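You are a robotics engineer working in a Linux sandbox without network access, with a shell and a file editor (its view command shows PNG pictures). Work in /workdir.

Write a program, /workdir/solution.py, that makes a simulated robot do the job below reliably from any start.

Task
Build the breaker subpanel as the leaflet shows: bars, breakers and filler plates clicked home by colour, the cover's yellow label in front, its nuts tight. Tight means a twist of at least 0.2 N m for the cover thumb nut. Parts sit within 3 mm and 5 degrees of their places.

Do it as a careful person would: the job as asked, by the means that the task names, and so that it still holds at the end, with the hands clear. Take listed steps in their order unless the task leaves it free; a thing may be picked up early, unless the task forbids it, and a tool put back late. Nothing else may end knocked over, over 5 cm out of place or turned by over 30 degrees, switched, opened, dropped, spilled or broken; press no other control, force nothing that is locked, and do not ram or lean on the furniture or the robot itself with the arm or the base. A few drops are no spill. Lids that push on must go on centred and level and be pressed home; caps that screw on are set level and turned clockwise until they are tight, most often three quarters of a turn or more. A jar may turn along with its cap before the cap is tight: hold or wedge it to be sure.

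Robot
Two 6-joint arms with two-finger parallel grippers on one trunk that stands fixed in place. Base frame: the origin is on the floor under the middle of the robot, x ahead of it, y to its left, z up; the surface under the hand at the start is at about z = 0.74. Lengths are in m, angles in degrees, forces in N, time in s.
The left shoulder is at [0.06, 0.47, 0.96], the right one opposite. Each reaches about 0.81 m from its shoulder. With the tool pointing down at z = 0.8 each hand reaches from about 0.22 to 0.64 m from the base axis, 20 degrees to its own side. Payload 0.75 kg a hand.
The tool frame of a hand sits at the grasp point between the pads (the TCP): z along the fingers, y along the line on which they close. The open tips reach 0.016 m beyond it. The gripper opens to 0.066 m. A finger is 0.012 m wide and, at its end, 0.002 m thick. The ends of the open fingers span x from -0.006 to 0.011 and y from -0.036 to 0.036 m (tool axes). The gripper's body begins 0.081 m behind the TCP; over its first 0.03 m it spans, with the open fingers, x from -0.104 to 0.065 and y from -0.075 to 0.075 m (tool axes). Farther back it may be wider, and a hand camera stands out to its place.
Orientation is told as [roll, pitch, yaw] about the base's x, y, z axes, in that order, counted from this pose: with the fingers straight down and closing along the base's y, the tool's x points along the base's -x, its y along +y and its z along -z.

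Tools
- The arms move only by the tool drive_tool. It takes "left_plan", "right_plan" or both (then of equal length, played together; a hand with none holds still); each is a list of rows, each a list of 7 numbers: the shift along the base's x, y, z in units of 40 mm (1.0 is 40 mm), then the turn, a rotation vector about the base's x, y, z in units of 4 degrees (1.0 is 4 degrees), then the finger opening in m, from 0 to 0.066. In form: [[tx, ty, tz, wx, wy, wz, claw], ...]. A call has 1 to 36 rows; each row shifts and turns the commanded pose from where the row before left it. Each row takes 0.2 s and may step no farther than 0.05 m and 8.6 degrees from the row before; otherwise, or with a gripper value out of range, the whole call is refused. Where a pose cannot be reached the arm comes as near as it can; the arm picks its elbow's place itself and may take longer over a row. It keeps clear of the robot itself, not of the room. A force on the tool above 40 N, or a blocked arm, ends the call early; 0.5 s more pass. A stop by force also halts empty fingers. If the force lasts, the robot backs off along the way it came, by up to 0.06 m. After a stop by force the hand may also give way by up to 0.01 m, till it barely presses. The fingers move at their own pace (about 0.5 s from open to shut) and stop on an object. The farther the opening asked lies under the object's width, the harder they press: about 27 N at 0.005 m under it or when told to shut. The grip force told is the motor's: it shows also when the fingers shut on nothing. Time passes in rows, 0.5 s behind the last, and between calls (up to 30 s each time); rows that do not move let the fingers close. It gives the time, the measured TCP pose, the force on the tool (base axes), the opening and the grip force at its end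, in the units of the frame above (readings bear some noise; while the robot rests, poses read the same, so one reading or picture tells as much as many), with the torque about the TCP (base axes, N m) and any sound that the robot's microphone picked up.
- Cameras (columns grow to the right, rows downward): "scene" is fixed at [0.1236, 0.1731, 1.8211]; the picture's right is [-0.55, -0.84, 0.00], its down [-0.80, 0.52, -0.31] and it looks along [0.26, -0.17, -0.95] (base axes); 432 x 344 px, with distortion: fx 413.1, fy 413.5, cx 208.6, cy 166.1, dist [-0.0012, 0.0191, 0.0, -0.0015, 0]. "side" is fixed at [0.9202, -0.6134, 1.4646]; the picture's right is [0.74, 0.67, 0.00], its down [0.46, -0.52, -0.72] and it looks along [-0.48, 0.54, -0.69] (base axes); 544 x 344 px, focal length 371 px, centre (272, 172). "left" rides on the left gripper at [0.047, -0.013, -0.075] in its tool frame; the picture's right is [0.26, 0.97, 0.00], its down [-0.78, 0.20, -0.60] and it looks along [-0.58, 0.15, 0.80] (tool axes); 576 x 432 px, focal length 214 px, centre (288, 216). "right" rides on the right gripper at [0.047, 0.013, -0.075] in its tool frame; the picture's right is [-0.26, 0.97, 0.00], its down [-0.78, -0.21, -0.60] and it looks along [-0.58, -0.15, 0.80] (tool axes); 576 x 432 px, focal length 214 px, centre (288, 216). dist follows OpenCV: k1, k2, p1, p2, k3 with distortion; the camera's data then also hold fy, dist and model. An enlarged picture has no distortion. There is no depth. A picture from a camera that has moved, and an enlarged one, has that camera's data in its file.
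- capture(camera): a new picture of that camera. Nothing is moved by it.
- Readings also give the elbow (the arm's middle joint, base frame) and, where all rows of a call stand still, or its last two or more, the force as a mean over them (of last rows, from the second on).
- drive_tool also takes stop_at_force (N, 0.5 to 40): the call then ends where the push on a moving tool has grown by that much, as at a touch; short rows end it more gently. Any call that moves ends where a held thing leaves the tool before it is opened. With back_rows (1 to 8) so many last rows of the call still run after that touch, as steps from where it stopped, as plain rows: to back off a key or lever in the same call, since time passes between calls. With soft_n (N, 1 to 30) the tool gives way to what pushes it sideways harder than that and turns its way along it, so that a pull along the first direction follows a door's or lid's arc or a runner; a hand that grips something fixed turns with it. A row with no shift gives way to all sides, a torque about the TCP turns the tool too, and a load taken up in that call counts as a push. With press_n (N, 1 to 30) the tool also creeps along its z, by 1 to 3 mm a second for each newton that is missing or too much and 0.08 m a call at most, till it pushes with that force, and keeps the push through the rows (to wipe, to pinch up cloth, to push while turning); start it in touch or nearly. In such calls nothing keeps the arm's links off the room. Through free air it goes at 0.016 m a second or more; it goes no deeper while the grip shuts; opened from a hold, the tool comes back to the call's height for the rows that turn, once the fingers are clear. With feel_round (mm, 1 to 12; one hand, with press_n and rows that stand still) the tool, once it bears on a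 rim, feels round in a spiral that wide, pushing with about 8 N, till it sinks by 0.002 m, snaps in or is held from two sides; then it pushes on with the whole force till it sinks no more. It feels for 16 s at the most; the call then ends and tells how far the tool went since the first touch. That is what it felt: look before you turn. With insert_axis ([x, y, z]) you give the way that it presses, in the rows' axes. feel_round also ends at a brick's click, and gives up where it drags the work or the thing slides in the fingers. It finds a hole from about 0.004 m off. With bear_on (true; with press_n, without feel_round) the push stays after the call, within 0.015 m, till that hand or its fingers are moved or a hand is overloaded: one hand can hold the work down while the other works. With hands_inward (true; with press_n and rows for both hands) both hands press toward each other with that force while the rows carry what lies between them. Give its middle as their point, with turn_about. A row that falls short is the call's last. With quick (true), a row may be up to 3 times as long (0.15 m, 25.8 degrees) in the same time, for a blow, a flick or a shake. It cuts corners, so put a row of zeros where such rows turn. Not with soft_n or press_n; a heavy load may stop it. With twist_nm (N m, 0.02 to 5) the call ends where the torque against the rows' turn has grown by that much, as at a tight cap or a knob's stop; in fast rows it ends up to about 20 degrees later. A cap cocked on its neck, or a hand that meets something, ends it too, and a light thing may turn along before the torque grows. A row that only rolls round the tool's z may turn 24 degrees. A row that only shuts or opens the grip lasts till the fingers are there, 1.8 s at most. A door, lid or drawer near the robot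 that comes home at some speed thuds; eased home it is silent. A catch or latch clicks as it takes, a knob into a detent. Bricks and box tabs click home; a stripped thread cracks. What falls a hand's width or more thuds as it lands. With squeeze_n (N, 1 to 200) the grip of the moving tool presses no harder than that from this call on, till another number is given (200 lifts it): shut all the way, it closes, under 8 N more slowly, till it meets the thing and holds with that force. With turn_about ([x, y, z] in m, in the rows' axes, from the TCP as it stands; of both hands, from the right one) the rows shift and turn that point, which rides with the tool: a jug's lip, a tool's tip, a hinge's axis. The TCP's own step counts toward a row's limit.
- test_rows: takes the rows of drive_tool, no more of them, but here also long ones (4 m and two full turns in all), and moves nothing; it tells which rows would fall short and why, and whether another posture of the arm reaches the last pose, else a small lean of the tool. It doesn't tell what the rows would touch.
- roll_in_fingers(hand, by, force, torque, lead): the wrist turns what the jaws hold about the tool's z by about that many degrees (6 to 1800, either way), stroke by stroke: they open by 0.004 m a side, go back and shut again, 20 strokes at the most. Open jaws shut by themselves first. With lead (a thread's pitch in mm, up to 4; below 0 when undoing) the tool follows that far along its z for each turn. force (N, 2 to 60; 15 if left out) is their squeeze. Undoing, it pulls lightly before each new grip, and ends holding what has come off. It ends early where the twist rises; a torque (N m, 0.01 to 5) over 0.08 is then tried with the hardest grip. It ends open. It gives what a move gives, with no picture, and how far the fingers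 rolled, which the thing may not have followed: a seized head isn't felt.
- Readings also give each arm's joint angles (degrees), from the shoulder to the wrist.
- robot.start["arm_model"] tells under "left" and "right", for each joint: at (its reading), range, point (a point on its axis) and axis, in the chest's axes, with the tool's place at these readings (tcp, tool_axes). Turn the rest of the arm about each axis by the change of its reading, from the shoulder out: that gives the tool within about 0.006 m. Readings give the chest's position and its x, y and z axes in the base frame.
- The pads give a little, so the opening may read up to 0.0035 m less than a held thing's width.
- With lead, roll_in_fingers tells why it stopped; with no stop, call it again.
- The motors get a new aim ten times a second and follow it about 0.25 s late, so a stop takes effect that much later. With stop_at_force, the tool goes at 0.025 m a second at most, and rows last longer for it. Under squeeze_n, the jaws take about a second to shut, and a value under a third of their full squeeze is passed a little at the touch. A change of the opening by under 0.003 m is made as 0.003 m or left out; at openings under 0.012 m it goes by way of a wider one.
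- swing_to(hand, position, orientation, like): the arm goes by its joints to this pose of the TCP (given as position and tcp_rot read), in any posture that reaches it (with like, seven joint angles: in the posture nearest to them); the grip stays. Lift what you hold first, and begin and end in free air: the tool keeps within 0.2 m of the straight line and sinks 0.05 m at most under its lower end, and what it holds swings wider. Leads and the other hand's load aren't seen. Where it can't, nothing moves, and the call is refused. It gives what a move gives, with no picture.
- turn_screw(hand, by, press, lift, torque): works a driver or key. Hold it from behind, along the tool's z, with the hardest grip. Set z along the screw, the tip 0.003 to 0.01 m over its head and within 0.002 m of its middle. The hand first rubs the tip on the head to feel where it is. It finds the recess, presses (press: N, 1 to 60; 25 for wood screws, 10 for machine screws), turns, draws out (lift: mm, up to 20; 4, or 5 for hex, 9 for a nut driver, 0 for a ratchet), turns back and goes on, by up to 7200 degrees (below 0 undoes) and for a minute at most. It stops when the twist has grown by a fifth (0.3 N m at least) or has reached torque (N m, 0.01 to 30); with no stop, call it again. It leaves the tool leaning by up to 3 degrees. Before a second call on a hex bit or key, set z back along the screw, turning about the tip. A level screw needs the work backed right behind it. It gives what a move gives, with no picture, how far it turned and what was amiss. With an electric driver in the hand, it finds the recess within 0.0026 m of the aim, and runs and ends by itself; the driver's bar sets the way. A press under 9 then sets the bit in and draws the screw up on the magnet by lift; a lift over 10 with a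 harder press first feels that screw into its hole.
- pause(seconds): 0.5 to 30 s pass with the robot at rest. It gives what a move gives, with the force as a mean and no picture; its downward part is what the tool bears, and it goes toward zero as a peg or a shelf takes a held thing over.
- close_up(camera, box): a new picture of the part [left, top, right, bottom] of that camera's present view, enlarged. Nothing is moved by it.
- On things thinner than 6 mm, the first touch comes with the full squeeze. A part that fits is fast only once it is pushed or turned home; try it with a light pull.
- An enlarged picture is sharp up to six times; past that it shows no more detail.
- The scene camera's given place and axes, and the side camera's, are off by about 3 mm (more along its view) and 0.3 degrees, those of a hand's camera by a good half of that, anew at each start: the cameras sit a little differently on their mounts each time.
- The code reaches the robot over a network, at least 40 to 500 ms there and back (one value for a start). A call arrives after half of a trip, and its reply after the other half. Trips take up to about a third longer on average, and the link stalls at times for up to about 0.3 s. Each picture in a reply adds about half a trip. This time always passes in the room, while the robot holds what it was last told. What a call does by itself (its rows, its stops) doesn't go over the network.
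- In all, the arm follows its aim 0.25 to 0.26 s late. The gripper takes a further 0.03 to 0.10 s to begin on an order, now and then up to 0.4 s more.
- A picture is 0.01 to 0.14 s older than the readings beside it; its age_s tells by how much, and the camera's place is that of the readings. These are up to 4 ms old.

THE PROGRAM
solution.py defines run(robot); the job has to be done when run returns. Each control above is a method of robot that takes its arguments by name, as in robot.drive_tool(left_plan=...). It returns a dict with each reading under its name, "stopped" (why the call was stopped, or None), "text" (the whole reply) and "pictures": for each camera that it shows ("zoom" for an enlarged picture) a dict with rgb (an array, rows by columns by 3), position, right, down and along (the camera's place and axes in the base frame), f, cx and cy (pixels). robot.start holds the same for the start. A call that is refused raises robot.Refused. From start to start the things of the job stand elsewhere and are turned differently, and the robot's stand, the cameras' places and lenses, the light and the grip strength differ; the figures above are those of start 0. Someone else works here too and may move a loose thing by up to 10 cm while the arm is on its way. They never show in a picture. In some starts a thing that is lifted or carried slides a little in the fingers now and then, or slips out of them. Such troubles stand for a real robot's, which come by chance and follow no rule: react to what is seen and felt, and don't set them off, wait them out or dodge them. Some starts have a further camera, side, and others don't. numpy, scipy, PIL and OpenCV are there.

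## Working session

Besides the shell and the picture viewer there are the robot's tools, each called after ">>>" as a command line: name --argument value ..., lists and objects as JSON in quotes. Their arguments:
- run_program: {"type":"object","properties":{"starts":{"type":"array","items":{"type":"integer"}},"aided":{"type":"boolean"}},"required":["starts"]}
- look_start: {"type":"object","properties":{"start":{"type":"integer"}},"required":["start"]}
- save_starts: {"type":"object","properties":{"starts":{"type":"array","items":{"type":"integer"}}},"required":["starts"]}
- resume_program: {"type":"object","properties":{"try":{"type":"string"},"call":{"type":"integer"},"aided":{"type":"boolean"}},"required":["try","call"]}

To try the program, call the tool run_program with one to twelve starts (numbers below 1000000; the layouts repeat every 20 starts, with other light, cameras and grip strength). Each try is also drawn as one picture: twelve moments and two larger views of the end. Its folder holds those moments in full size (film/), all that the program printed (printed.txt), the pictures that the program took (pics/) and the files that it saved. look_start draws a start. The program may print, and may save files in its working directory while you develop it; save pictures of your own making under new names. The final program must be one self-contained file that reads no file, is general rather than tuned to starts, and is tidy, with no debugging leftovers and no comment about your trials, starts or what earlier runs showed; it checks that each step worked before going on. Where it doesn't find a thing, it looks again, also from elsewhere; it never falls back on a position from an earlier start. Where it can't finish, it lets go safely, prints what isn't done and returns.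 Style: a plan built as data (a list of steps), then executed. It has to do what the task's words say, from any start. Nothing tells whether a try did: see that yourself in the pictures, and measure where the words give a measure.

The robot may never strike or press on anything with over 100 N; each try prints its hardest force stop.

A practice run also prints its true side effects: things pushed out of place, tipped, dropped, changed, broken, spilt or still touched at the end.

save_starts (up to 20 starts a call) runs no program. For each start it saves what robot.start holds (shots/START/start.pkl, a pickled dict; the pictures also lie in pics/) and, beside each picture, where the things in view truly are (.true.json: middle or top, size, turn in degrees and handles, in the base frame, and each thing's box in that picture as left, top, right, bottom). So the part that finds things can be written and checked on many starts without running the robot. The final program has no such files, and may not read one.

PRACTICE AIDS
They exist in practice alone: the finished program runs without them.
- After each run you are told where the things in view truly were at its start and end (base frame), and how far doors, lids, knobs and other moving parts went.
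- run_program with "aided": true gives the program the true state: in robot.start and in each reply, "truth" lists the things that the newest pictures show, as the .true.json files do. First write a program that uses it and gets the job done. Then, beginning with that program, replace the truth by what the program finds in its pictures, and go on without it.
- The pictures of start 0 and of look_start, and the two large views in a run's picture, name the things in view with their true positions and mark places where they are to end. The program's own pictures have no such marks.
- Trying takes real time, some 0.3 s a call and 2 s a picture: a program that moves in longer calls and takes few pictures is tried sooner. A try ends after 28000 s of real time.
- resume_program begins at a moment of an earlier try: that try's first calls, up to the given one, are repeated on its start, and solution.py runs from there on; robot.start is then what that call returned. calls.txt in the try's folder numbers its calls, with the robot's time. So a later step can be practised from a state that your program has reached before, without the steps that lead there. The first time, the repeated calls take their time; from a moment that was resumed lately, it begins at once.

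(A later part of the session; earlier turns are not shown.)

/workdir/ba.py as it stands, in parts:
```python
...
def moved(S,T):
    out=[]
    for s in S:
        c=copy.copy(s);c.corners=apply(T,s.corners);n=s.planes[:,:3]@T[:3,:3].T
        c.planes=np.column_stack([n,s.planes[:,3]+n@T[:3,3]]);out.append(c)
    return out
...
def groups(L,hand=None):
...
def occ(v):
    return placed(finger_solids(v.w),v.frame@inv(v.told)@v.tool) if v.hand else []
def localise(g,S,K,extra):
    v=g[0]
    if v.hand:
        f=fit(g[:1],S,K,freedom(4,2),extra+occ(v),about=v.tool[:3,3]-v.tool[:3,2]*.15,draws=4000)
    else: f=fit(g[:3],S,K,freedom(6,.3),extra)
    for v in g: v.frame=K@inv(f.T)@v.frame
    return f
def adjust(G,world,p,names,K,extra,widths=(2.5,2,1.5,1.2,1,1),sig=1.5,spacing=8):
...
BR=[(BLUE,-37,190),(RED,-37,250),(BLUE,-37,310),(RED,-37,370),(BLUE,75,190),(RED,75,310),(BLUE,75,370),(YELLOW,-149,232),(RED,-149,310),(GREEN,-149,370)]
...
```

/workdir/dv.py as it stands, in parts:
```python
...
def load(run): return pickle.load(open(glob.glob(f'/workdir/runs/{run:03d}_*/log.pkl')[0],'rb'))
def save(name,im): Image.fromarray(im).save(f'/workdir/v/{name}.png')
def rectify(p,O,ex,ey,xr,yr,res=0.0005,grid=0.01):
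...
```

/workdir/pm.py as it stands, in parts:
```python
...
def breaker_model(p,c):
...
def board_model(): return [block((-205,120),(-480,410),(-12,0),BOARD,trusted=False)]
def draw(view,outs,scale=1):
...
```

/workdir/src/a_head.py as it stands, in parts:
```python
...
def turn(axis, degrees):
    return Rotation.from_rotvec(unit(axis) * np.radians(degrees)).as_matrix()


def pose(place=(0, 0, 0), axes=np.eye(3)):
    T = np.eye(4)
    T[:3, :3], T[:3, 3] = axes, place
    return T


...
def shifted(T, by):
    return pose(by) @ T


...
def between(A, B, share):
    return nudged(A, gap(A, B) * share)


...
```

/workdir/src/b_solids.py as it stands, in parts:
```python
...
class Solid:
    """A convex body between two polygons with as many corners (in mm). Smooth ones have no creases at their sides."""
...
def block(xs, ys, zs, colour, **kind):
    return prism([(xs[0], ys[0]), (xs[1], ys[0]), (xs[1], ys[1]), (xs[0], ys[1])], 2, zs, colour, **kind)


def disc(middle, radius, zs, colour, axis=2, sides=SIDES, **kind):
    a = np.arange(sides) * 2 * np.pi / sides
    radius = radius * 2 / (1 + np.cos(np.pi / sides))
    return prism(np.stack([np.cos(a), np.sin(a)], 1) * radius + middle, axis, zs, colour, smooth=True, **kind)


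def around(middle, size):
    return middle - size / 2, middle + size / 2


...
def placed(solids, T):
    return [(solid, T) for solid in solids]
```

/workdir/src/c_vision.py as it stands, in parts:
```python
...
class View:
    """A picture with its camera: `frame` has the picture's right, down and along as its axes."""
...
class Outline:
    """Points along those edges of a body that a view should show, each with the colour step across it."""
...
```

View /workdir/v/m.png

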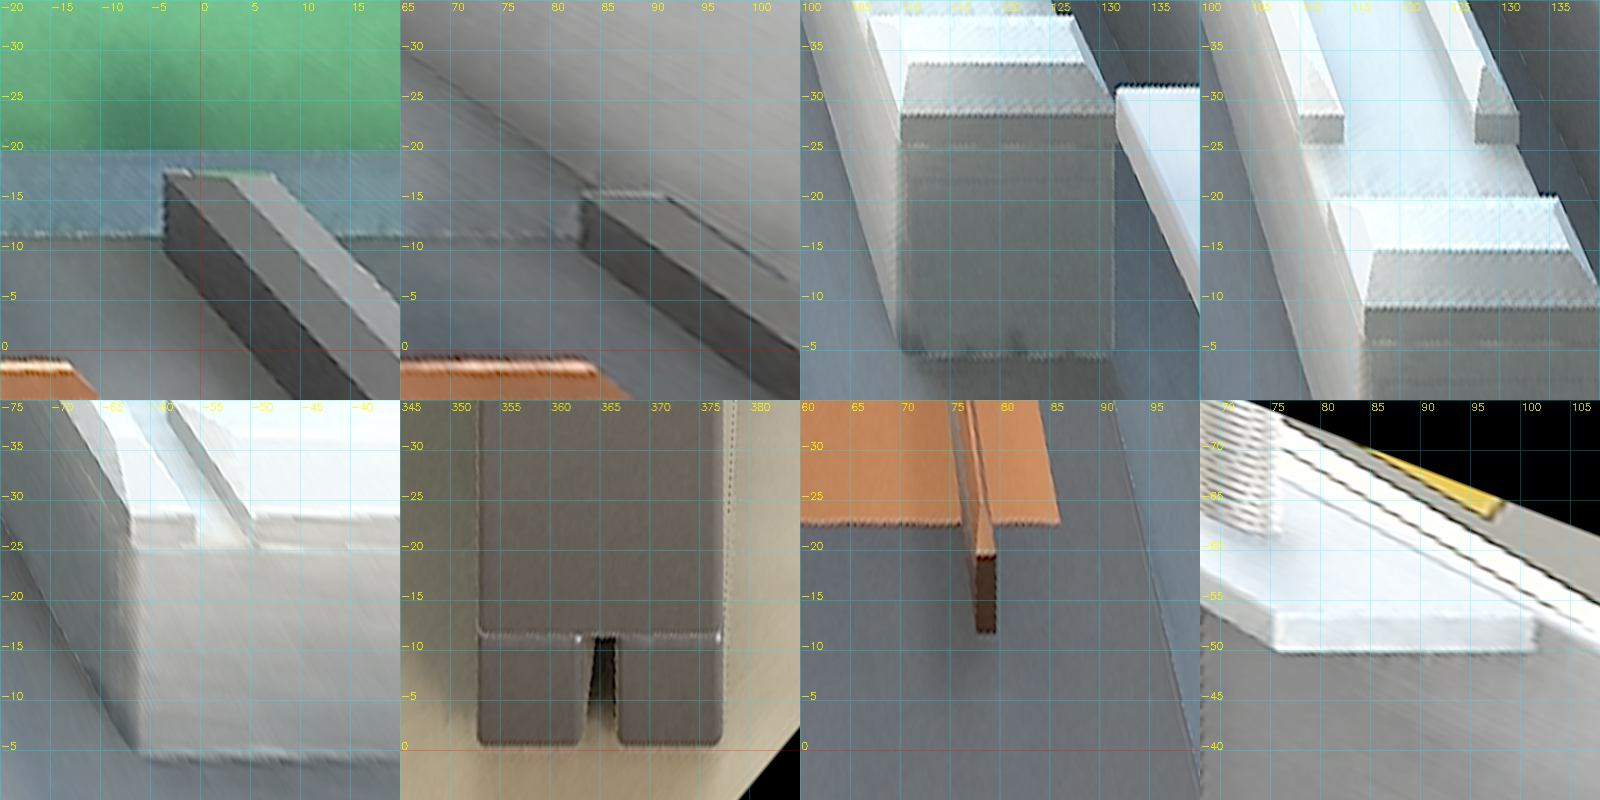

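```bash
cd /workdir
cat > t3.py <<'E'
from ba import *
p,fr=pickle.load(open('ba1.pkl','rb'))
G=groups(load(5))+groups(load(7)[6:])+groups(load(6)[:1])
for g,f in zip(G,fr):
    for v,t in zip(g,f): v.frame=t
def pic(v): return dict(rgb=v.rgb,position=v.eye,right=v.frame[:3,0],down=v.frame[:3,1],along=v.frame[:3,2],f=v.f,cx=v.centre[0],cy=v.centre[1])
C=G[3][0].frame@inv(G[3][0].told);C2=G[4][0].frame@inv(G[4][0].told)
L=load(6)
ims=[]
O=np.array([.485,-.215,.767])
ims.append(rectify(pic(View(L[11][1],C)),O,-Y,-X,(-.16,.16),(-.115,.115),.0004,.01))
ims.append(rectify(pic(View(L[14][1],C2)),O,-Y,-X,(-.16,.16),(-.115,.115),.0004,.01))
a=np.hstack(ims)
ims=[]
ims.append(rectify(pic(View(L[12][1],C)),np.array([.32,-.31,.76]),-Y,-X,(-.1,.06),(-.04,.04),.0002,.005)[:400,:800])
ims.append(rectify(pic(G[3][7]),np.array([.32,.06,.766]),-Y,-X,(-.08,.08),(-.02,.02),.0002,.005)[:200,:800])
ims.append(rectify(pic(G[4][8]),np.array([.314,.06,.752]),-Y,-Z,(-.08,.08),(-.03,.01),.0002,.005)[:200,:800])
b=np.hstack([ims[0],np.vstack(ims[1:])])
save('m',np.vstack([a[:,:1600],b]))
E
python3 t3.py
```

```text
(no output)
```

View /workdir/v/m.png

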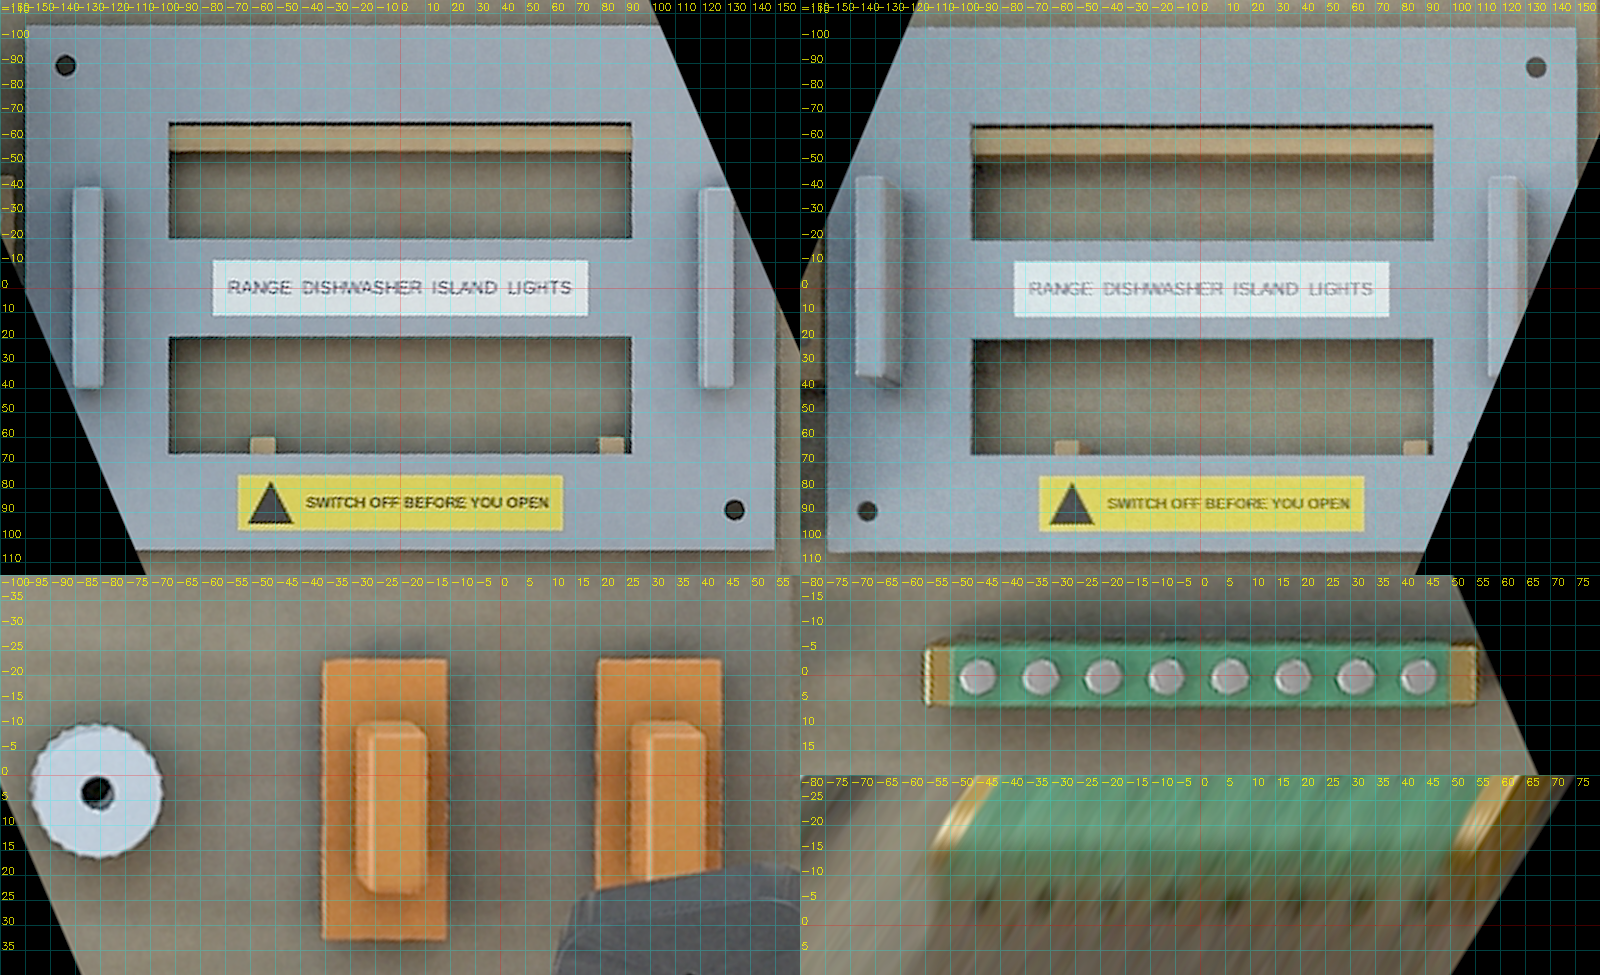

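```bash
cd /workdir
cat > src/d_chain.py <<'E'

# ---------------------------------------------------------------- the arms' kinematics

DOWN = np.diag([-1.0, 1.0, -1.0])
HAND_AXES = np.array([[0.0, 0, 1], [0, 1, 0], [-1, 0, 0]])


def spin(axis, angle):
    c, s = np.cos(angle), np.sin(angle)
    i, j = (axis + 1) % 3, (axis + 2) % 3
    R = np.eye(3)
    R[i, i], R[i, j], R[j, i], R[j, j] = c, -s, s, c
    return R


class Chain:
    """Waist, shoulder, elbow, forearm roll, wrist pitch and tool roll, in radians and alike for both arms."""

    def __init__(self, start, side):
        model = start["arm_model"][side]
        points = np.array(model["point"])
        mirror = np.sign(model["axis"][0][2])
        self.signs = np.array([mirror, 1, 1, mirror, 1, mirror])
        self.shoulder = points[1] + np.array(start["chest position"])
        upper = points[3] - points[1]
        self.upper, self.fore = np.linalg.norm(upper), np.linalg.norm(points[5] - points[3])
        self.hand = np.linalg.norm(np.array(model["tcp"]) - points[5])
        self.kink = np.arctan2(np.hypot(*upper[:2]), upper[2]) - np.radians(model["at"][1])
        self.limits = np.sort(np.radians(np.delete(model["range"], 2, 0)) * self.signs[:, None])

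    def angles(self, told):
        return np.radians(np.delete(told, 2)) * self.signs

    def links(self, q):
        """The tool's pose, and each joint's axis with a point on it."""
        waist = spin(2, q[0])
        elbow = self.shoulder + waist @ spin(1, q[1] + self.kink) @ Z * self.upper
        fore = waist @ spin(1, q[1] + q[2] - np.pi / 2)
        wrist = elbow + fore[:, 0] * self.fore
        hand = fore @ spin(0, q[3]) @ spin(1, q[4])
        tool = pose(wrist + hand[:, 0] * self.hand, hand @ spin(0, q[5]) @ HAND_AXES)
        axes = np.array([Z, waist[:, 1], waist[:, 1], fore[:, 0], hand[:, 1], hand[:, 0]])
        return tool, axes, np.array([self.shoulder, self.shoulder, elbow, wrist, wrist, wrist])

    def forward(self, q):
        return self.links(q)[0]

    def jacobian(self, q, point=None):
        tool, axes, points = self.links(q)
        return np.hstack([np.cross(axes, (tool[:3, 3] if point is None else point) - points), axes]).T

    def stretch(self, T):
        return np.linalg.norm(T[:3, 3] - T[:3, 2] * self.hand - self.shoulder)

    def inverse(self, T):
        """The joint angles for a tool pose, with the elbow up and the wrist bent down. Too far: the arm is straight."""
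        w = T[:3, 3] - T[:3, 2] * self.hand - self.shoulder
        a, b, c = self.upper, self.fore, np.linalg.norm(w)
        bend = np.arccos(np.clip((c * c - a * a - b * b) / (2 * a * b), -1, 1))
        lean = np.arctan2(np.hypot(w[0], w[1]), w[2]) - np.arctan2(b * np.sin(bend), a + b * np.cos(bend))
        waist = np.arctan2(w[1], w[0])
        M = (spin(2, waist) @ spin(1, lean + bend - np.pi / 2)).T @ T[:3, :3] @ HAND_AXES.T
        return np.array([waist, lean - self.kink, bend + self.kink, np.arctan2(M[1, 0], -M[2, 0]),
                         np.arccos(np.clip(M[0, 0], -1, 1)), np.arctan2(M[0, 1], M[0, 2])])

E
cat > lib1.py <<'E'
import pickle,sys,time
for f in ('a_head','b_solids','c_vision','d_chain'): exec(open(f'/workdir/src/{f}.py').read())
LOG=[]
def dump(): pickle.dump(LOG,open('log.pkl','wb'))
def told(r,h): return pose(r[h+'_position'],Rotation.from_euler('xyz',r[h+'_tcp_rot'],degrees=True).as_matrix()@DOWN)
def leaning(p,lean,az,roll=0):
    return pose(p,turn(Z,az)@turn(Y,-lean)@DOWN@turn(Z,roll))
class JArm:
    def __init__(s,robot,h):
        s.r=robot;s.h=h;s.c=Chain(robot.start,h);s.last=robot.start;s.cmd=told(s.last,h);s.w=.066;s.hist=[]
    def play(s,poses,**kw):
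        rows=[]
        for T in poses:
            g=gap(s.cmd,T);rows.append([*(g[:3]/.04),*(np.degrees(g[3:])/4),s.w]);s.cmd=T
        for i in range(0,len(rows),36): s.last=s.r.drive_tool(**{s.h+'_plan':rows[i:i+36]},**kw)
        s.hist.append((s.cmd,{k:v for k,v in s.last.items() if k not in('pictures','text')}))
    def go(s,T,tail=0,**kw):
        g=gap(s.cmd,T);n=max(1,int(np.ceil(max(np.linalg.norm(g[:3])/.035,np.degrees(np.linalg.norm(g[3:]))/8))))
        s.play([between(s.cmd,T,(i+1)/n) for i in range(n)]+[T]*tail,**kw)
    def q(s):
        return s.c.angles(s.last[s.h+'_joint angles'])
    def snap(s,tag='',cam=None,box=None):
        cam=cam or s.h
        p=s.r.close_up(camera=cam,box=box)['pictures']['zoom'] if box else s.r.capture(camera=cam)['pictures'][cam]
        LOG.append((tag,p,{**{k:v for k,v in s.last.items() if k not in('pictures','text')},'cmd':s.cmd}));return p
E
cat > solution.py <<'E'
exec(open('/workdir/lib1.py').read())
def run(robot):
    a=JArm(robot,'left');b=JArm(robot,'right')
    b.go(leaning([0.25,-0.5,1.05],0,0))
    T=leaning([0.50,0.02,0.87],40,-25)
    a.go(shifted(T,[0,0,.08]));a.go(T,tail=1)
    q0=a.c.inverse(T);print(np.degrees(q0),np.degrees(a.q()),a.c.stretch(T))
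    out={}
    for j,step in enumerate((.08,.1,.1,.25,.2,.25)):
        n=len(a.hist);q=q0.copy()
        for k,d in enumerate([1]*9+[-1]*16):
            q[j]+=np.radians(step)*d;a.play([a.c.forward(q)])
            if j in(0,3) and k%2==0: a.snap('j%d'%j)
        out[j]=a.hist[n:];a.go(T)
    rng=np.random.default_rng(0)
    for amp,n in((0.6,8),(1.2,12),(2,16)):
        m=len(a.hist)
        for k in range(8):
            q=q0+np.radians(rng.normal(size=6)*.5)
            a.play([a.c.forward(q+np.radians(amp)*np.array([.7,.7,.5,1.5,1,1.5])*(-1)**i*(1-i/n)) for i in range(n+1)])
            if amp==1.2: a.snap('dither')
        out['d',amp]=a.hist[m:]
    pickle.dump(out,open('hist.pkl','wb'));dump()
E
```

```text
(no output)
```

>>> run_program --starts '[8]'

```text
start 8: the program crashed; ended at 220 s after 210 calls; force stops 0; side effects: none; picture: runs/008_start8/film.png
truly, at the start (base frame, m): panel cover middle [0.485, -0.215, 0.773], turned -90.0 degrees; twenty amp breaker middle [0.448, 0.35, 0.786], turned -90.0 degrees; twenty amp breaker middle [0.56, 0.41, 0.786], turned -90.0 degrees; thirty amp breaker middle [0.336, 0.47, 0.786], turned -90.0 degrees; fifteen amp breaker middle [0.56, 0.29, 0.786], turned -90.0 degrees; fifteen amp breaker middle [0.56, 0.47, 0.786], turned -90.0 degrees; twenty amp breaker middle [0.336, 0.41, 0.786], turned -90.0 degrees; fifteen amp breaker middle [0.448, 0.41, 0.786], turned -90.0 degrees; thirty amp breaker middle [0.548, 0.349, 0.764], turned 38.0 degrees; twenty amp breaker middle [0.448, 0.47, 0.786], turned -90.0 degrees; fifteen amp breaker middle [0.448, 0.29, 0.786], turned -90.0 degrees; main breaker middle [0.336, 0.332, 0.786], turned -90.0 degrees; neutral bar middle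 [0.32, 0.205, 0.76], turned 0.0 degrees; ground bar middle [0.32, 0.06, 0.76], turned 0.0 degrees; cover thumb nut middle [0.317, -0.055, 0.759], turned -90.0 degrees; cover thumb nut middle [0.3, -0.107, 0.759], turned 139.0 degrees
truly, at the end (base frame, m): panel cover middle [0.485, -0.215, 0.773], turned -90.0 degrees; twenty amp breaker middle [0.448, 0.35, 0.786], turned -90.0 degrees; twenty amp breaker middle [0.56, 0.41, 0.786], turned -90.0 degrees; thirty amp breaker middle [0.336, 0.47, 0.786], turned -90.0 degrees; fifteen amp breaker middle [0.56, 0.29, 0.786], turned -90.0 degrees; fifteen amp breaker middle [0.56, 0.47, 0.786], turned -90.0 degrees; twenty amp breaker middle [0.336, 0.41, 0.786], turned -90.0 degrees; fifteen amp breaker middle [0.448, 0.41, 0.786], turned -90.0 degrees; thirty amp breaker middle [0.548, 0.349, 0.764], turned 38.0 degrees; twenty amp breaker middle [0.448, 0.47, 0.786], turned -90.0 degrees; fifteen amp breaker middle [0.448, 0.29, 0.786], turned -90.0 degrees; main breaker middle [0.336, 0.332, 0.786], turned -90.0 degrees; neutral bar middle [0.32, 0.205, 0.76], turned 0.0 degrees; ground bar middle [0.32, 0.06, 0.76], turned 0.0 degrees; cover thumb nut middle [0.317, -0.055, 0.759], turned -90.0 degrees; cover thumb nut middle [0.3, -0.107, 0.759], turned 139.0 degrees
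[-50.73164958  40.31594949  74.79038233  31.92093856  31.85656012
 -48.14796028] [-50.4  39.6  75.7  31.2  31.7 -47.3] 0.5150270019470188
Traceback (most recent call last):
  File "solution.py", line 20, in run
    a.play([a.c.forward(q+np.radians(amp)*np.array([.7,.7,.5,1.5,1,1.5])*(-1)**i*(1-i/n)) for i in range(n+1)])
    ~~~~~~^^^^^^^^^^^^^^^^^^^^^^^^^^^^^^^^^^^^^^^^^^^^^^^^^^^^^^^^^^^^^^^^^^^^^^^^^^^^^^^^^^^^^^^^^^^^^^^^^^^^^
  File "<string>", line 15, in play
Refused: row 2 steps farther than a row can; nothing moved
```

```bash
cd /workdir; cat > t4.py <<'E'
exec(open('lib1.py').read())
import glob
np.set_printoptions(precision=2,suppress=True,linewidth=200)
st=pickle.load(open('shots/8/start.pkl','rb'));c=Chain(st,'left')
H=pickle.load(open(glob.glob('runs/008*/hist.pkl')[0],'rb'))
def qfine(r,h='left'):
    q=c.angles(r[h+'_joint angles']);T=told(r,h)
    Tq,ax,pts=c.links(q);J=c.jacobian(q)
    Je=np.zeros((3,6));Je[:,:2]=np.cross(ax[:2],pts[2]-pts[:2]).T
    A=np.vstack([np.eye(6)/5e-4,J[:3]/1e-4,J[3:]/8e-4,Je/1e-4]);g=gap(Tq,T)
    y=np.concatenate([np.zeros(6),g[:3]/1e-4,g[3:]/8e-4,(np.array(r[h+'_elbow'])-pts[2])/1e-4])
    return q+np.linalg.lstsq(A,y,rcond=None)[0]
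if __name__=='__main__':
  for j in range(6):
    qc=np.degrees([c.inverse(T) for T,r in H[j]]);qm=np.degrees([qfine(r) for T,r in H[j]])
    tau=np.array([c.jacobian(qfine(r)).T@np.r_[r['left_contact_force'],r['left_wrist_torque']] for T,r in H[j]])
    print('joint',j);print(' meas',qm[:,j]-qc[0,j]);print(' err ',qc[:,j]-qm[:,j]);print(' tau ',tau[:,j])
  for k in H:
    if type(k)==tuple:
        e=np.degrees([c.inverse(T)-qfine(r) for T,r in H[k]]);print(k,e.mean(0),e.std(0),np.std([gap(T,told(r,'left'))[:3]*1000 for T,r in H[k]],0))
E
python3 t4.py
```

```text
Traceback (most recent call last):
  File "/workdir/t4.py", line 5, in <module>
    H=pickle.load(open(glob.glob('runs/008*/hist.pkl')[0],'rb'))
                       ~~~~~~~~~~~~~~~~~~~~~~~~~~~~~~~^^^
IndexError: list index out of range
```

```bash
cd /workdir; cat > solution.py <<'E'
exec(open('/workdir/lib1.py').read())
def run(robot):
    out={};print('t0',time.time()%10000)
    try: go(robot,out)
    finally: pickle.dump(out,open('hist.pkl','wb'));dump();print('t1',time.time()%10000)
def go(robot,out):
    a=JArm(robot,'left');b=JArm(robot,'right')
    b.go(leaning([0.25,-0.5,1.05],0,0))
    T=leaning([0.53,0.0,0.87],40,-25)
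    a.go(shifted(T,[0,0,.08]));a.go(T,tail=1)
    q0=a.c.inverse(T)
    for j,step in enumerate((.08,.1,.1,.25,.2,.25)):
        n=len(a.hist);q=q0.copy()
        for k,d in enumerate([1]*7+[-1]*14):
            q[j]+=np.radians(step)*d;a.play([a.c.forward(q)])
            if j in(0,3) and k%2==0: a.snap('j%d'%j)
        out[j]=a.hist[n:];a.go(T)
    rng=np.random.default_rng(0)
    for amp,n in((0.5,8),(.9,12),(1.4,16)):
        m=len(a.hist)
        for k in range(8):
            q=q0+np.radians(rng.normal(size=6)*.4)
            a.play([a.c.forward(q)]+[a.c.forward(q+np.radians(amp)*np.array([.7,.6,-.5,1.5,1,1.5])*(-1)**i*(1-i/n)) for i in range(n+1)])
            if amp==.9: a.snap('dither')
        out['d',amp]=a.hist[m:]
E
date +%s | awk '{print $1%10000}'
```

```text
3661
```

>>> run_program --starts '[8,16]'

```text
start 8: the program ran to its end; ended at 233 s after 189 calls; force stops 0; side effects: none; picture: runs/009_start8/film.png
truly, at the start (base frame, m): panel cover middle [0.485, -0.215, 0.773], turned -90.0 degrees; twenty amp breaker middle [0.448, 0.35, 0.786], turned -90.0 degrees; twenty amp breaker middle [0.56, 0.41, 0.786], turned -90.0 degrees; thirty amp breaker middle [0.336, 0.47, 0.786], turned -90.0 degrees; fifteen amp breaker middle [0.56, 0.29, 0.786], turned -90.0 degrees; fifteen amp breaker middle [0.56, 0.47, 0.786], turned -90.0 degrees; twenty amp breaker middle [0.336, 0.41, 0.786], turned -90.0 degrees; fifteen amp breaker middle [0.448, 0.41, 0.786], turned -90.0 degrees; thirty amp breaker middle [0.548, 0.349, 0.764], turned 38.0 degrees; twenty amp breaker middle [0.448, 0.47, 0.786], turned -90.0 degrees; fifteen amp breaker middle [0.448, 0.29, 0.786], turned -90.0 degrees; main breaker middle [0.336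, 0.332, 0.786], turned -90.0 degrees; neutral bar middle [0.32, 0.205, 0.76], turned 0.0 degrees; ground bar middle [0.32, 0.06, 0.76], turned 0.0 degrees; cover thumb nut middle [0.317, -0.055, 0.759], turned -90.0 degrees; cover thumb nut middle [0.3, -0.107, 0.759], turned 139.0 degrees
truly, at the end (base frame, m): panel cover middle [0.485, -0.215, 0.773], turned -90.0 degrees; twenty amp breaker middle [0.448, 0.35, 0.786], turned -90.0 degrees; twenty amp breaker middle [0.56, 0.41, 0.786], turned -90.0 degrees; thirty amp breaker middle [0.336, 0.47, 0.786], turned -90.0 degrees; fifteen amp breaker middle [0.56, 0.29, 0.786], turned -90.0 degrees; fifteen amp breaker middle [0.56, 0.47, 0.786], turned -90.0 degrees; twenty amp breaker middle [0.336, 0.41, 0.786], turned -90.0 degrees; fifteen amp breaker middle [0.448, 0.41, 0.786], turned -90.0 degrees; thirty amp breaker middle [0.548, 0.349, 0.764], turned 38.0 degrees; twenty amp breaker middle [0.448, 0.47, 0.786], turned -90.0 degrees; fifteen amp breaker middle [0.448, 0.29, 0.786], turned -90.0 degrees; main breaker middle [0.336, 0.332, 0.786], turned -90.0 degrees; neutral bar middle [0.32, 0.205, 0.76], turned 0.0 degrees; ground bar middle [0.32, 0.06, 0.76], turned 0.0 degrees; cover thumb nut middle [0.317, -0.055, 0.759], turned -90.0 degrees; cover thumb nut middle [0.3, -0.107, 0.759], turned 139.0 degrees
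t0 3676.994666814804
t1 3830.9074552059174

start 16: the program ran to its end; ended at 228 s after 189 calls; force stops 0; side effects: none; picture: runs/009_start16/film.png
truly, at the start (base frame, m): panel cover middle [0.485, -0.315, 0.773], turned -90.0 degrees; twenty amp breaker middle [0.448, 0.25, 0.786], turned -90.0 degrees; twenty amp breaker middle [0.56, 0.31, 0.786], turned -90.0 degrees; thirty amp breaker middle [0.336, 0.37, 0.786], turned -90.0 degrees; fifteen amp breaker middle [0.56, 0.19, 0.786], turned -90.0 degrees; fifteen amp breaker middle [0.56, 0.37, 0.786], turned -90.0 degrees; twenty amp breaker middle [0.336, 0.31, 0.786], turned -90.0 degrees; fifteen amp breaker middle [0.448, 0.31, 0.786], turned -90.0 degrees; thirty amp breaker middle [0.56, 0.25, 0.786], turned -90.0 degrees; twenty amp breaker middle [0.448, 0.37, 0.786], turned -90.0 degrees; fifteen amp breaker middle [0.448, 0.19, 0.786], turned -90.0 degrees; main breaker middle [0.336, 0.232, 0.786], turned -90.0 degrees; neutral bar middle [0.32, 0.105, 0.76], turned 0.0 degrees; ground bar middle [0.32, -0.04, 0.76], turned 0.0 degrees; cover thumb nut middle [0.301, -0.144, 0.759], turned 142.0 degrees; cover thumb nut middle [0.317, -0.213, 0.759], turned -90.0 degrees
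truly, at the end (base frame, m): panel cover middle [0.485, -0.315, 0.773], turned -90.0 degrees; twenty amp breaker middle [0.448, 0.25, 0.786], turned -90.0 degrees; twenty amp breaker middle [0.56, 0.31, 0.786], turned -90.0 degrees; thirty amp breaker middle [0.336, 0.37, 0.786], turned -90.0 degrees; fifteen amp breaker middle [0.56, 0.19, 0.786], turned -90.0 degrees; fifteen amp breaker middle [0.56, 0.37, 0.786], turned -90.0 degrees; twenty amp breaker middle [0.336, 0.31, 0.786], turned -90.0 degrees; fifteen amp breaker middle [0.448, 0.31, 0.786], turned -90.0 degrees; thirty amp breaker middle [0.56, 0.25, 0.786], turned -90.0 degrees; twenty amp breaker middle [0.448, 0.37, 0.786], turned -90.0 degrees; fifteen amp breaker middle [0.448, 0.19, 0.786], turned -90.0 degrees; main breaker middle [0.336, 0.232, 0.786], turned -90.0 degrees; neutral bar middle [0.32, 0.105, 0.76], turned 0.0 degrees; ground bar middle [0.32, -0.04, 0.76], turned 0.0 degrees; cover thumb nut middle [0.301, -0.144, 0.759], turned 142.0 degrees; cover thumb nut middle [0.317, -0.213, 0.759], turned -90.0 degrees
t0 3676.9035551548004
t1 3828.292360305786
```

```bash
cd /workdir; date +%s | awk '{print $1%10000}'; ls runs; sed -i "s/runs\/008\*/runs\/009*8/" t4.py; python3 t4.py
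```

```text
3840
002_start1
003_start1
004_start1
005_start8
006_start8
007_start8
008_start8
009_start16
009_start8
joint 0
 meas [ 0.16  0.18  0.17  0.26  0.34  0.45  0.56  0.59  0.59  0.57  0.42  0.38  0.22  0.21  0.09  0.07 -0.12 -0.18 -0.27 -0.34 -0.39]
 err  [-0.16 -0.1  -0.01 -0.02 -0.02 -0.05 -0.08 -0.19 -0.27 -0.33 -0.26 -0.3  -0.22 -0.29 -0.25 -0.31 -0.2  -0.22 -0.21 -0.22 -0.25]
 tau  [ 0.06 -0.03  0.17 -0.05 -0.83  0.38  0.52  0.6   0.48  0.33  0.51  0.31  0.44  0.45  0.06  0.35  0.1   0.45  0.34  0.03  0.19]
joint 1
 meas [-0.09 -0.01 -0.01  0.11  0.11  0.36  0.46  0.48  0.48  0.48  0.49  0.49  0.51  0.51  0.5   0.5   0.49  0.49  0.48  0.45  0.44]
 err  [ 0.09  0.11  0.21  0.19  0.29  0.14  0.14  0.02 -0.08 -0.18 -0.29 -0.39 -0.51 -0.61 -0.7  -0.8  -0.89 -0.99 -1.08 -1.15 -1.24]
 tau  [-0.41 -1.67 -1.8   0.22 -0.07 -0.2  -0.58 -0.16  0.7  -0.3   0.85  0.47  0.34 -0.92  0.12  1.33  0.99  1.18  1.1   1.98  0.97]
joint 2
 meas [0.58 0.63 0.94 1.04 1.14 1.22 1.23 1.24 1.23 1.21 1.24 1.29 1.27 1.19 0.69 0.7  0.67 0.57 0.42 0.4  0.38]
 err  [-0.58 -0.53 -0.74 -0.74 -0.74 -0.72 -0.63 -0.74 -0.83 -0.91 -1.04 -1.19 -1.27 -1.29 -0.89 -1.   -1.07 -1.07 -1.02 -1.1  -1.18]
 tau  [-1.54 -1.39 -1.76 -2.61 -1.93  1.09 -1.56  1.27  1.04 -2.42 -0.49  1.38  2.75  2.28  1.17  1.93  1.91  2.13  2.12  1.53  2.01]
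joint 3
 meas [-0.57 -0.47 -0.45 -0.05  0.35  0.44  0.44  0.53  0.53  0.54 -0.16 -0.34 -0.34 -0.85 -1.04 -1.06 -1.87 -1.74 -1.63 -2.36 -2.36]
 err  [0.57 0.72 0.95 0.8  0.65 0.81 1.06 0.72 0.47 0.21 0.66 0.59 0.34 0.6  0.54 0.31 0.87 0.49 0.13 0.61 0.36]
 tau  [ 0.07 -0.03 -0.12 -0.04 -0.09 -0.1  -0.09 -0.2   0.02  0.04  0.01 -0.09  0.05  0.2   0.2  -0.01  0.02 -0.19 -0.02  0.01  0.02]
joint 4
 meas [-0.82 -0.81 -0.32 -0.3   0.19  0.25  0.26  0.26  0.26  0.15  0.09 -0.19 -0.19 -0.24 -0.72 -0.69 -0.94 -1.31 -1.43 -1.43 -1.65]
 err  [0.82 1.01 0.72 0.9  0.61 0.75 0.94 0.74 0.54 0.45 0.31 0.39 0.19 0.04 0.32 0.09 0.14 0.31 0.23 0.03 0.05]
 tau  [-0.26 -1.17  0.32 -1.12  0.61 -0.49 -0.17 -0.47  0.66 -0.71 -0.12 -0.42  0.8   1.35 -0.1   0.57  0.77 -0.15  0.8   1.14  1.27]
joint 5
 meas [ 0.32  0.11  1.11  1.11  1.8   1.41  1.81  1.8   1.09  1.09  1.42  0.62  0.6   0.6  -0.4  -0.4  -0.4  -0.4  -1.08 -1.4  -1.4 ]
 err  [-0.32  0.14 -0.61 -0.36 -0.8  -0.16 -0.31 -0.55 -0.09 -0.34 -0.92 -0.37 -0.6  -0.85 -0.1  -0.35 -0.6  -0.85 -0.42 -0.35 -0.6 ]
 tau  [ 0.02 -0.07  0.05  0.03  0.04 -0.07  0.04  0.06 -0.    0.01  0.05 -0.05 -0.05 -0.04 -0.06 -0.06 -0.01 -0.06 -0.06 -0.05 -0.05]
('d', 0.5) [-0.19 -0.4  -0.75  0.66  0.62 -0.5 ] [0.06 0.21 0.15 0.2  0.16 0.25] [0.47 0.68 1.93]
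('d', 0.9) [-0.2  -0.37 -1.02  0.51  0.66 -0.45] [0.05 0.34 0.16 0.18 0.18 0.19] [0.49 0.47 3.3 ]
('d', 1.4) [-0.19 -0.57 -0.94  0.61  0.52 -0.47] [0.05 0.3  0.17 0.17 0.21 0.15] [0.96 0.39 3.6 ]
```

```bash
cd /workdir
cat > pm2.py <<'E'
from ba import *
Q0=dict(bx=105,by=150,bh=53,wall=3,postx=76,posty=121,lug=3.5,floor=4,studx=89,study=134,studr=2.4,studh=69,
 panx=91,pany=96.5,panz=11,row=43,cuw=14,cuy=88,pitch=26.2,stabx=28,stabt=2,stabh=19.3,stabr=3,stabi=.7,
 railw=11,railh=17,railr=4,raili=4,oraili=80.5,orailh=16,orailr=4,orailin=4,
 hy=121,hw=22,hx=62,hz=25,hiw=13,hix=55.5,hh=28.2,hr=3,hi=1.7,hei=2,hsx=50,
 cx=105,cy=150,ct=3,wx0=19.7,wx1=66.3,wy=92.5,holer=4.2,ribx=80,riby=124,ribw=12,ribh=19,wlx=22,wly=150,ylx=-86,ylw=22,yly=130,
 fl=55,fw=24.6,fz0=6,fz1=8,fpl=45,fpw=21,ftl=32,ftw=11,fth=26,nr=13,nh=14,nhr=3.3,
 barl=110,barw=12,barh=12,stl=100,stw=12.6,st0=9,st1=14,bsr=3.6,bsp=12.6,bsh=16,cdx=0,cdy=0,fx=-173,f1=-392,f2=-447,n1=-334,n2=-276,bdx=0)
def roofed(xs,ys,z0,z1,rise,inset,c):
    (x0,x1),(y0,y1)=sorted(xs),sorted(ys)
    def ring(i,z): return [(x0+i,y0+i,z),(x1-i,y0+i,z),(x1-i,y1-i,z),(x0+i,y1-i,z)]
    return [block(xs,ys,(z0,z1),c),Solid(ring(0,z1),ring(inset,z1+rise),c)]
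def box2(p):
    g=type('G',(),p);S=[]
    S.append(block((-g.bx+g.wall,g.bx-g.wall),(-g.by+g.wall,g.by-g.wall),(0,g.floor),FLOOR,trusted=False))
    for s in(-1,1):
        S.append(block((s*g.bx,s*(g.bx-g.wall)),(-g.by,g.by),(0,g.bh),STEEL))
        S.append(block((-g.bx,g.bx),(s*g.by,s*(g.by-g.wall)),(0,g.bh),STEEL))
        for t in(-1,1):
            S.append(block((s*g.postx,s*(g.bx-1)),(t*g.posty,t*(g.by-1)),(g.bh-g.lug,g.bh),STEEL))
            S.append(disc((s*g.studx,t*g.study),g.studr,(g.bh,g.studh),SILVER,sides=8))
        S.append(block(around(s*g.row,g.cuw),(-g.cuy,g.cuy),(g.panz,g.panz+.3),COPPER))
        for k in range(-3,4):
            S+=roofed(around(s*g.row,g.stabx),around(k*g.pitch,g.stabt),g.panz,g.stabh,g.stabr,g.stabi,(130,70,40))
        c=WHITE if s>0 else GREEN;y=s*g.hy
        S.append(block((-g.hx,g.hx),around(y,g.hw),(g.floor,g.hz),c))
        for t in(-1,1):
            S+=roofed((-g.hsx,g.hsx),(y+t*g.hiw/2,y+t*g.hw/2),g.hz,g.hh,g.hr,g.hi,c)
            S+=roofed((t*g.hix,t*g.hx),around(y,g.hw),g.hz,g.hh,g.hr,g.hei,c)
        S+=roofed((s*g.oraili,s*g.panx),(-g.pany,g.pany),g.panz,g.orailh,g.orailr,g.orailin,PAN)
    S.append(block((-g.panx,g.panx),(-g.pany,g.pany),(g.floor,g.panz),PAN))
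    S+=roofed(around(0,g.railw),(-g.pany,g.pany),g.panz,g.railh,g.railr,g.raili,PAN)
    return S
def cover2(p):
    g=type('G',(),p);z=(0,g.ct);d=(g.ct,g.ct+.1)
    S=[block((-g.wx0,g.wx0),(-g.wy,g.wy),z,STEEL),block(around(0,g.wlx),around(0,g.wly),d,(235,235,235)),block(around(g.ylx,g.ylw),around(0,g.yly),d,YELLOW)]
    for s in(-1,1):
        S+=[block((s*g.wx1,s*g.cx),(-g.wy,g.wy),z,STEEL),block((-g.cx,g.cx),(s*g.wy,s*g.cy),z,STEEL),block(around(0,g.ribx),around(s*g.riby,g.ribw),(g.ct,g.ribh),STEEL)]
        S+=[disc((t*g.studx,s*g.study),g.holer,d,BLACK,sides=8) for t in(-1,1)]
    return S
def filler2(p):
    g=type('G',(),p)
    return [block(around(0,g.fpl),around(0,g.fpw),(0,g.fz0),ORANGE),block(around(0,g.fl),around(0,g.fw),(g.fz0,g.fz1),ORANGE),block(around(0,g.ftl),around(0,g.ftw),(g.fz1,g.fth),ORANGE)]
def nut2(p): return [disc((0,0),p['nr'],(0,p['nh']),(190,205,225)),disc((0,0),p['nhr'],(p['nh'],p['nh']+.1),BLACK,sides=8)]
BRASS=(175,145,60)
def bar2(p,c):
    g=type('G',(),p)
    return [block(around(0,g.barl),around(0,g.barw),(0,g.barh),BRASS if c==GREEN else (160,160,155)),block(around(0,g.stl),around(0,g.stw),(g.st0,g.st1),c)]+[disc(((k-3.5)*g.bsp,0),g.bsr,(g.st1,g.bsh),(175,175,175),sides=8) for k in range(8)]
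PB=dict(l=73.5,w=24.6,sh=39.6,nl=43.4,nh=57.5,tl=8,tw=12,th=68,pl=40.3,pw=21.4,mw=50.8,mtw=38,lbl=50.5,lb0=15.4,lb1=33.7,scx=29.5,scr=3.5,pitch=26.2)
def world2(p):
    S=box2(p)
    q={**PB,**{k[2:]:v for k,v in p.items() if k.startswith('b_')}}
    for c,x,y in BR: S+=moved(breaker_model(q,c),pose(((x-5)*MM,(y-5)*MM,0)))
    S+=moved(cover2(p),pose(np.array([-5+p['cdx'],-320+p['cdy'],12])*MM))
    for k in('f1','f2'): S+=moved(filler2(p),pose(np.array([p['fx'],p[k],0])*MM))
    for k in(p['n1'],p['n2'],-160): S+=moved(nut2(p),pose(np.array([-173,k,0])*MM))
    for c,y in((WHITE,100),(GREEN,-45)): S+=moved(bar2(p,c),pose(np.array([-170+p['bdx'],y,0])*MM,turn(Z,90)))
    return S
if __name__=='__main__':
    K=pose((0.49,0.105,0.752));extra=placed(board_model(),K)
    p={**Q0,**{'b_'+k:v for k,v in PB.items() if k!='pitch'}}
    L9=pickle.load(open('runs/009_start8/log.pkl','rb'))
    G=groups(load(5))+groups(load(7)[6:]+load(6)[10:])+groups(load(6)[:10])+groups(L9[:1])
    S=world2(p)
    for g in G:
        f=localise(g,S,K,extra);print(g[0].hand,len(g),'%.2f'%f.share,np.round(gap(K,f.T)[:3]*1000,1),np.round(np.degrees(gap(K,f.T)[3:]),2))
    names=[k for k in p if k not in('by',)]
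    p=adjust(G,world2,p,names,K,extra,sig=.5,widths=(2.5,2,1.5,1.2,1,1))
    pickle.dump((p,[[v.frame for v in g] for g in G]),open('ba2.pkl','wb'))
    S=world2(p)
    vs=[G[1][4],G[1][3],G[2][5],G[-3][1],G[-2][1],G[-2][2]]
    ims=[draw(v,[Outline(v,S,K,extra+occ(v))]) for v in vs]
    save('m',np.vstack([np.hstack(ims[:3]),np.hstack(ims[3:])]))
E
time python3 pm2.py
```

```text
left 6 0.73 [  4.  -18.3   4.5] [-3.32 -0.38 -1.82]
left 6 0.74 [ -0.1 -10.5   1.9] [-1.54  0.19 -1.27]
left 6 0.79 [ 2.2 -6.9  9.8] [-0.34 -1.53 -0.7 ]
None 10 0.67 [-0.1  3.9  3.2] [-0.03 -0.02  0.25]
None 12 0.73 [ 2.6 -6.8  4.7] [-0.13  0.07 -0.15]
left 1 0.78 [ -3.  -16.5  -1.7] [-1.66  0.51 -1.89]
left 1 0.72 [ 2.8 -3.9  0.5] [-0.12 -0.41 -1.6 ]
left 1 0.70 [ 1.2 -4.8  2.6] [-0.89 -0.44 -1.59]
right 3 0.70 [-20.1  -4.5 -11.9] [-1.79  1.32  2.76]
right 3 0.70 [-18.7   1.3 -21.9] [-1.74  2.38  2.07]
right 3 0.59 [-27.7  10.8  -1.6] [0.42 2.54 2.73]
left 1 0.58 [ 5.4 -2.5  1.2] [ 0.02 -1.28 -1.39]
width 2.5 share 0.888
width 2 share 0.889
width 1.5 share 0.871
width 1.2 share 0.853
width 1 share 0.838
width 1 share 0.839
bx=104.93(0.03), bh=53.13(0.06), wall=2.89(0.02), postx=75.94(0.06), posty=121.14(0.06), lug=3.23(0.28), floor=3.91(0.13), studx=89.11(0.06), study=134.06(0.07), studr=1.93(0.06), studh=69.43(0.17), panx=90.85(0.04), pany=96.41(0.05), panz=11.10(0.07), row=43.00(0.02), cuw=14.11(0.03), cuy=88.15(0.06), pitch=26.24(0.01), stabx=27.97(0.07), stabt=2.08(0.05), stabh=16.59(0.23), stabr=4.14(0.23), stabi=0.68(0.03), railw=10.39(0.07), railh=19.20(0.10), railr=2.60(0.46), raili=3.48(0.49), oraili=80.92(0.04), orailh=16.78(0.09), orailr=0.56(0.50), orailin=5.22(0.50), hy=120.98(0.03), hw=21.74(0.09), hx=61.81(0.07), hz=24.95(0.12), hiw=13.24(0.11), hix=55.59(0.10), hh=28.18(0.13),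 hr=0.22(0.12), hi=-0.10(0.05), hei=-0.17(0.07), hsx=49.98(0.11), cx=105.14(0.05), cy=150.17(0.06), ct=0.65(0.08), wx0=19.53(0.06), wx1=66.62(0.05), wy=92.68(0.07), holer=4.12(0.06), ribx=78.19(0.34), riby=124.91(0.09), ribw=11.67(0.22), ribh=17.22(0.17), wlx=22.25(0.16), wly=150.23(0.35), ylx=-85.98(0.06), ylw=21.83(0.09), yly=129.83(0.22), fl=55.97(0.10), fw=24.92(0.08), fz0=4.21(0.25), fz1=6.03(0.12), fpl=45.11(0.39), fpw=24.31(0.20), ftl=31.14(0.13), ftw=11.71(0.11), fth=26.87(0.13), nr=12.73(0.04), nh=12.78(0.12), nhr=3.25(0.06), barl=110.28(0.26), barw=12.05(0.18), barh=14.69(0.20), stl=99.32(0.27), stw=12.52(0.08), st0=10.23(0.41), st1=14.93(0.12), bsr=3.33(0.03), bsp=12.58(0.02), bsh=17.61(0.12), cdx=0.08(0.04), cdy=-0.08(0.06), fx=-174.93(0.07), f1=-392.04(0.08), f2=-446.98(0.10), n1=-334.07(0.09), n2=-275.97(0.14), bdx=0.03(0.03), b_l=73.44(0.05), b_w=24.55(0.05), b_sh=39.68(0.06), b_nl=43.30(0.08), b_nh=57.67(0.06), b_tl=7.84(0.13), b_tw=11.90(0.17), b_th=67.91(0.09), b_pl=40.28(0.06), b_pw=21.40(0.05), b_mw=50.83(0.08), b_mtw=38.03(0.35), b_lbl=50.57(0.11), b_lb0=15.57(0.08), b_lb1=33.91(0.07), b_scx=29.55(0.03), b_scr=3.51(0.02)
real	1m42.046s
user	1m42.551s
sys	0m5.561s
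```

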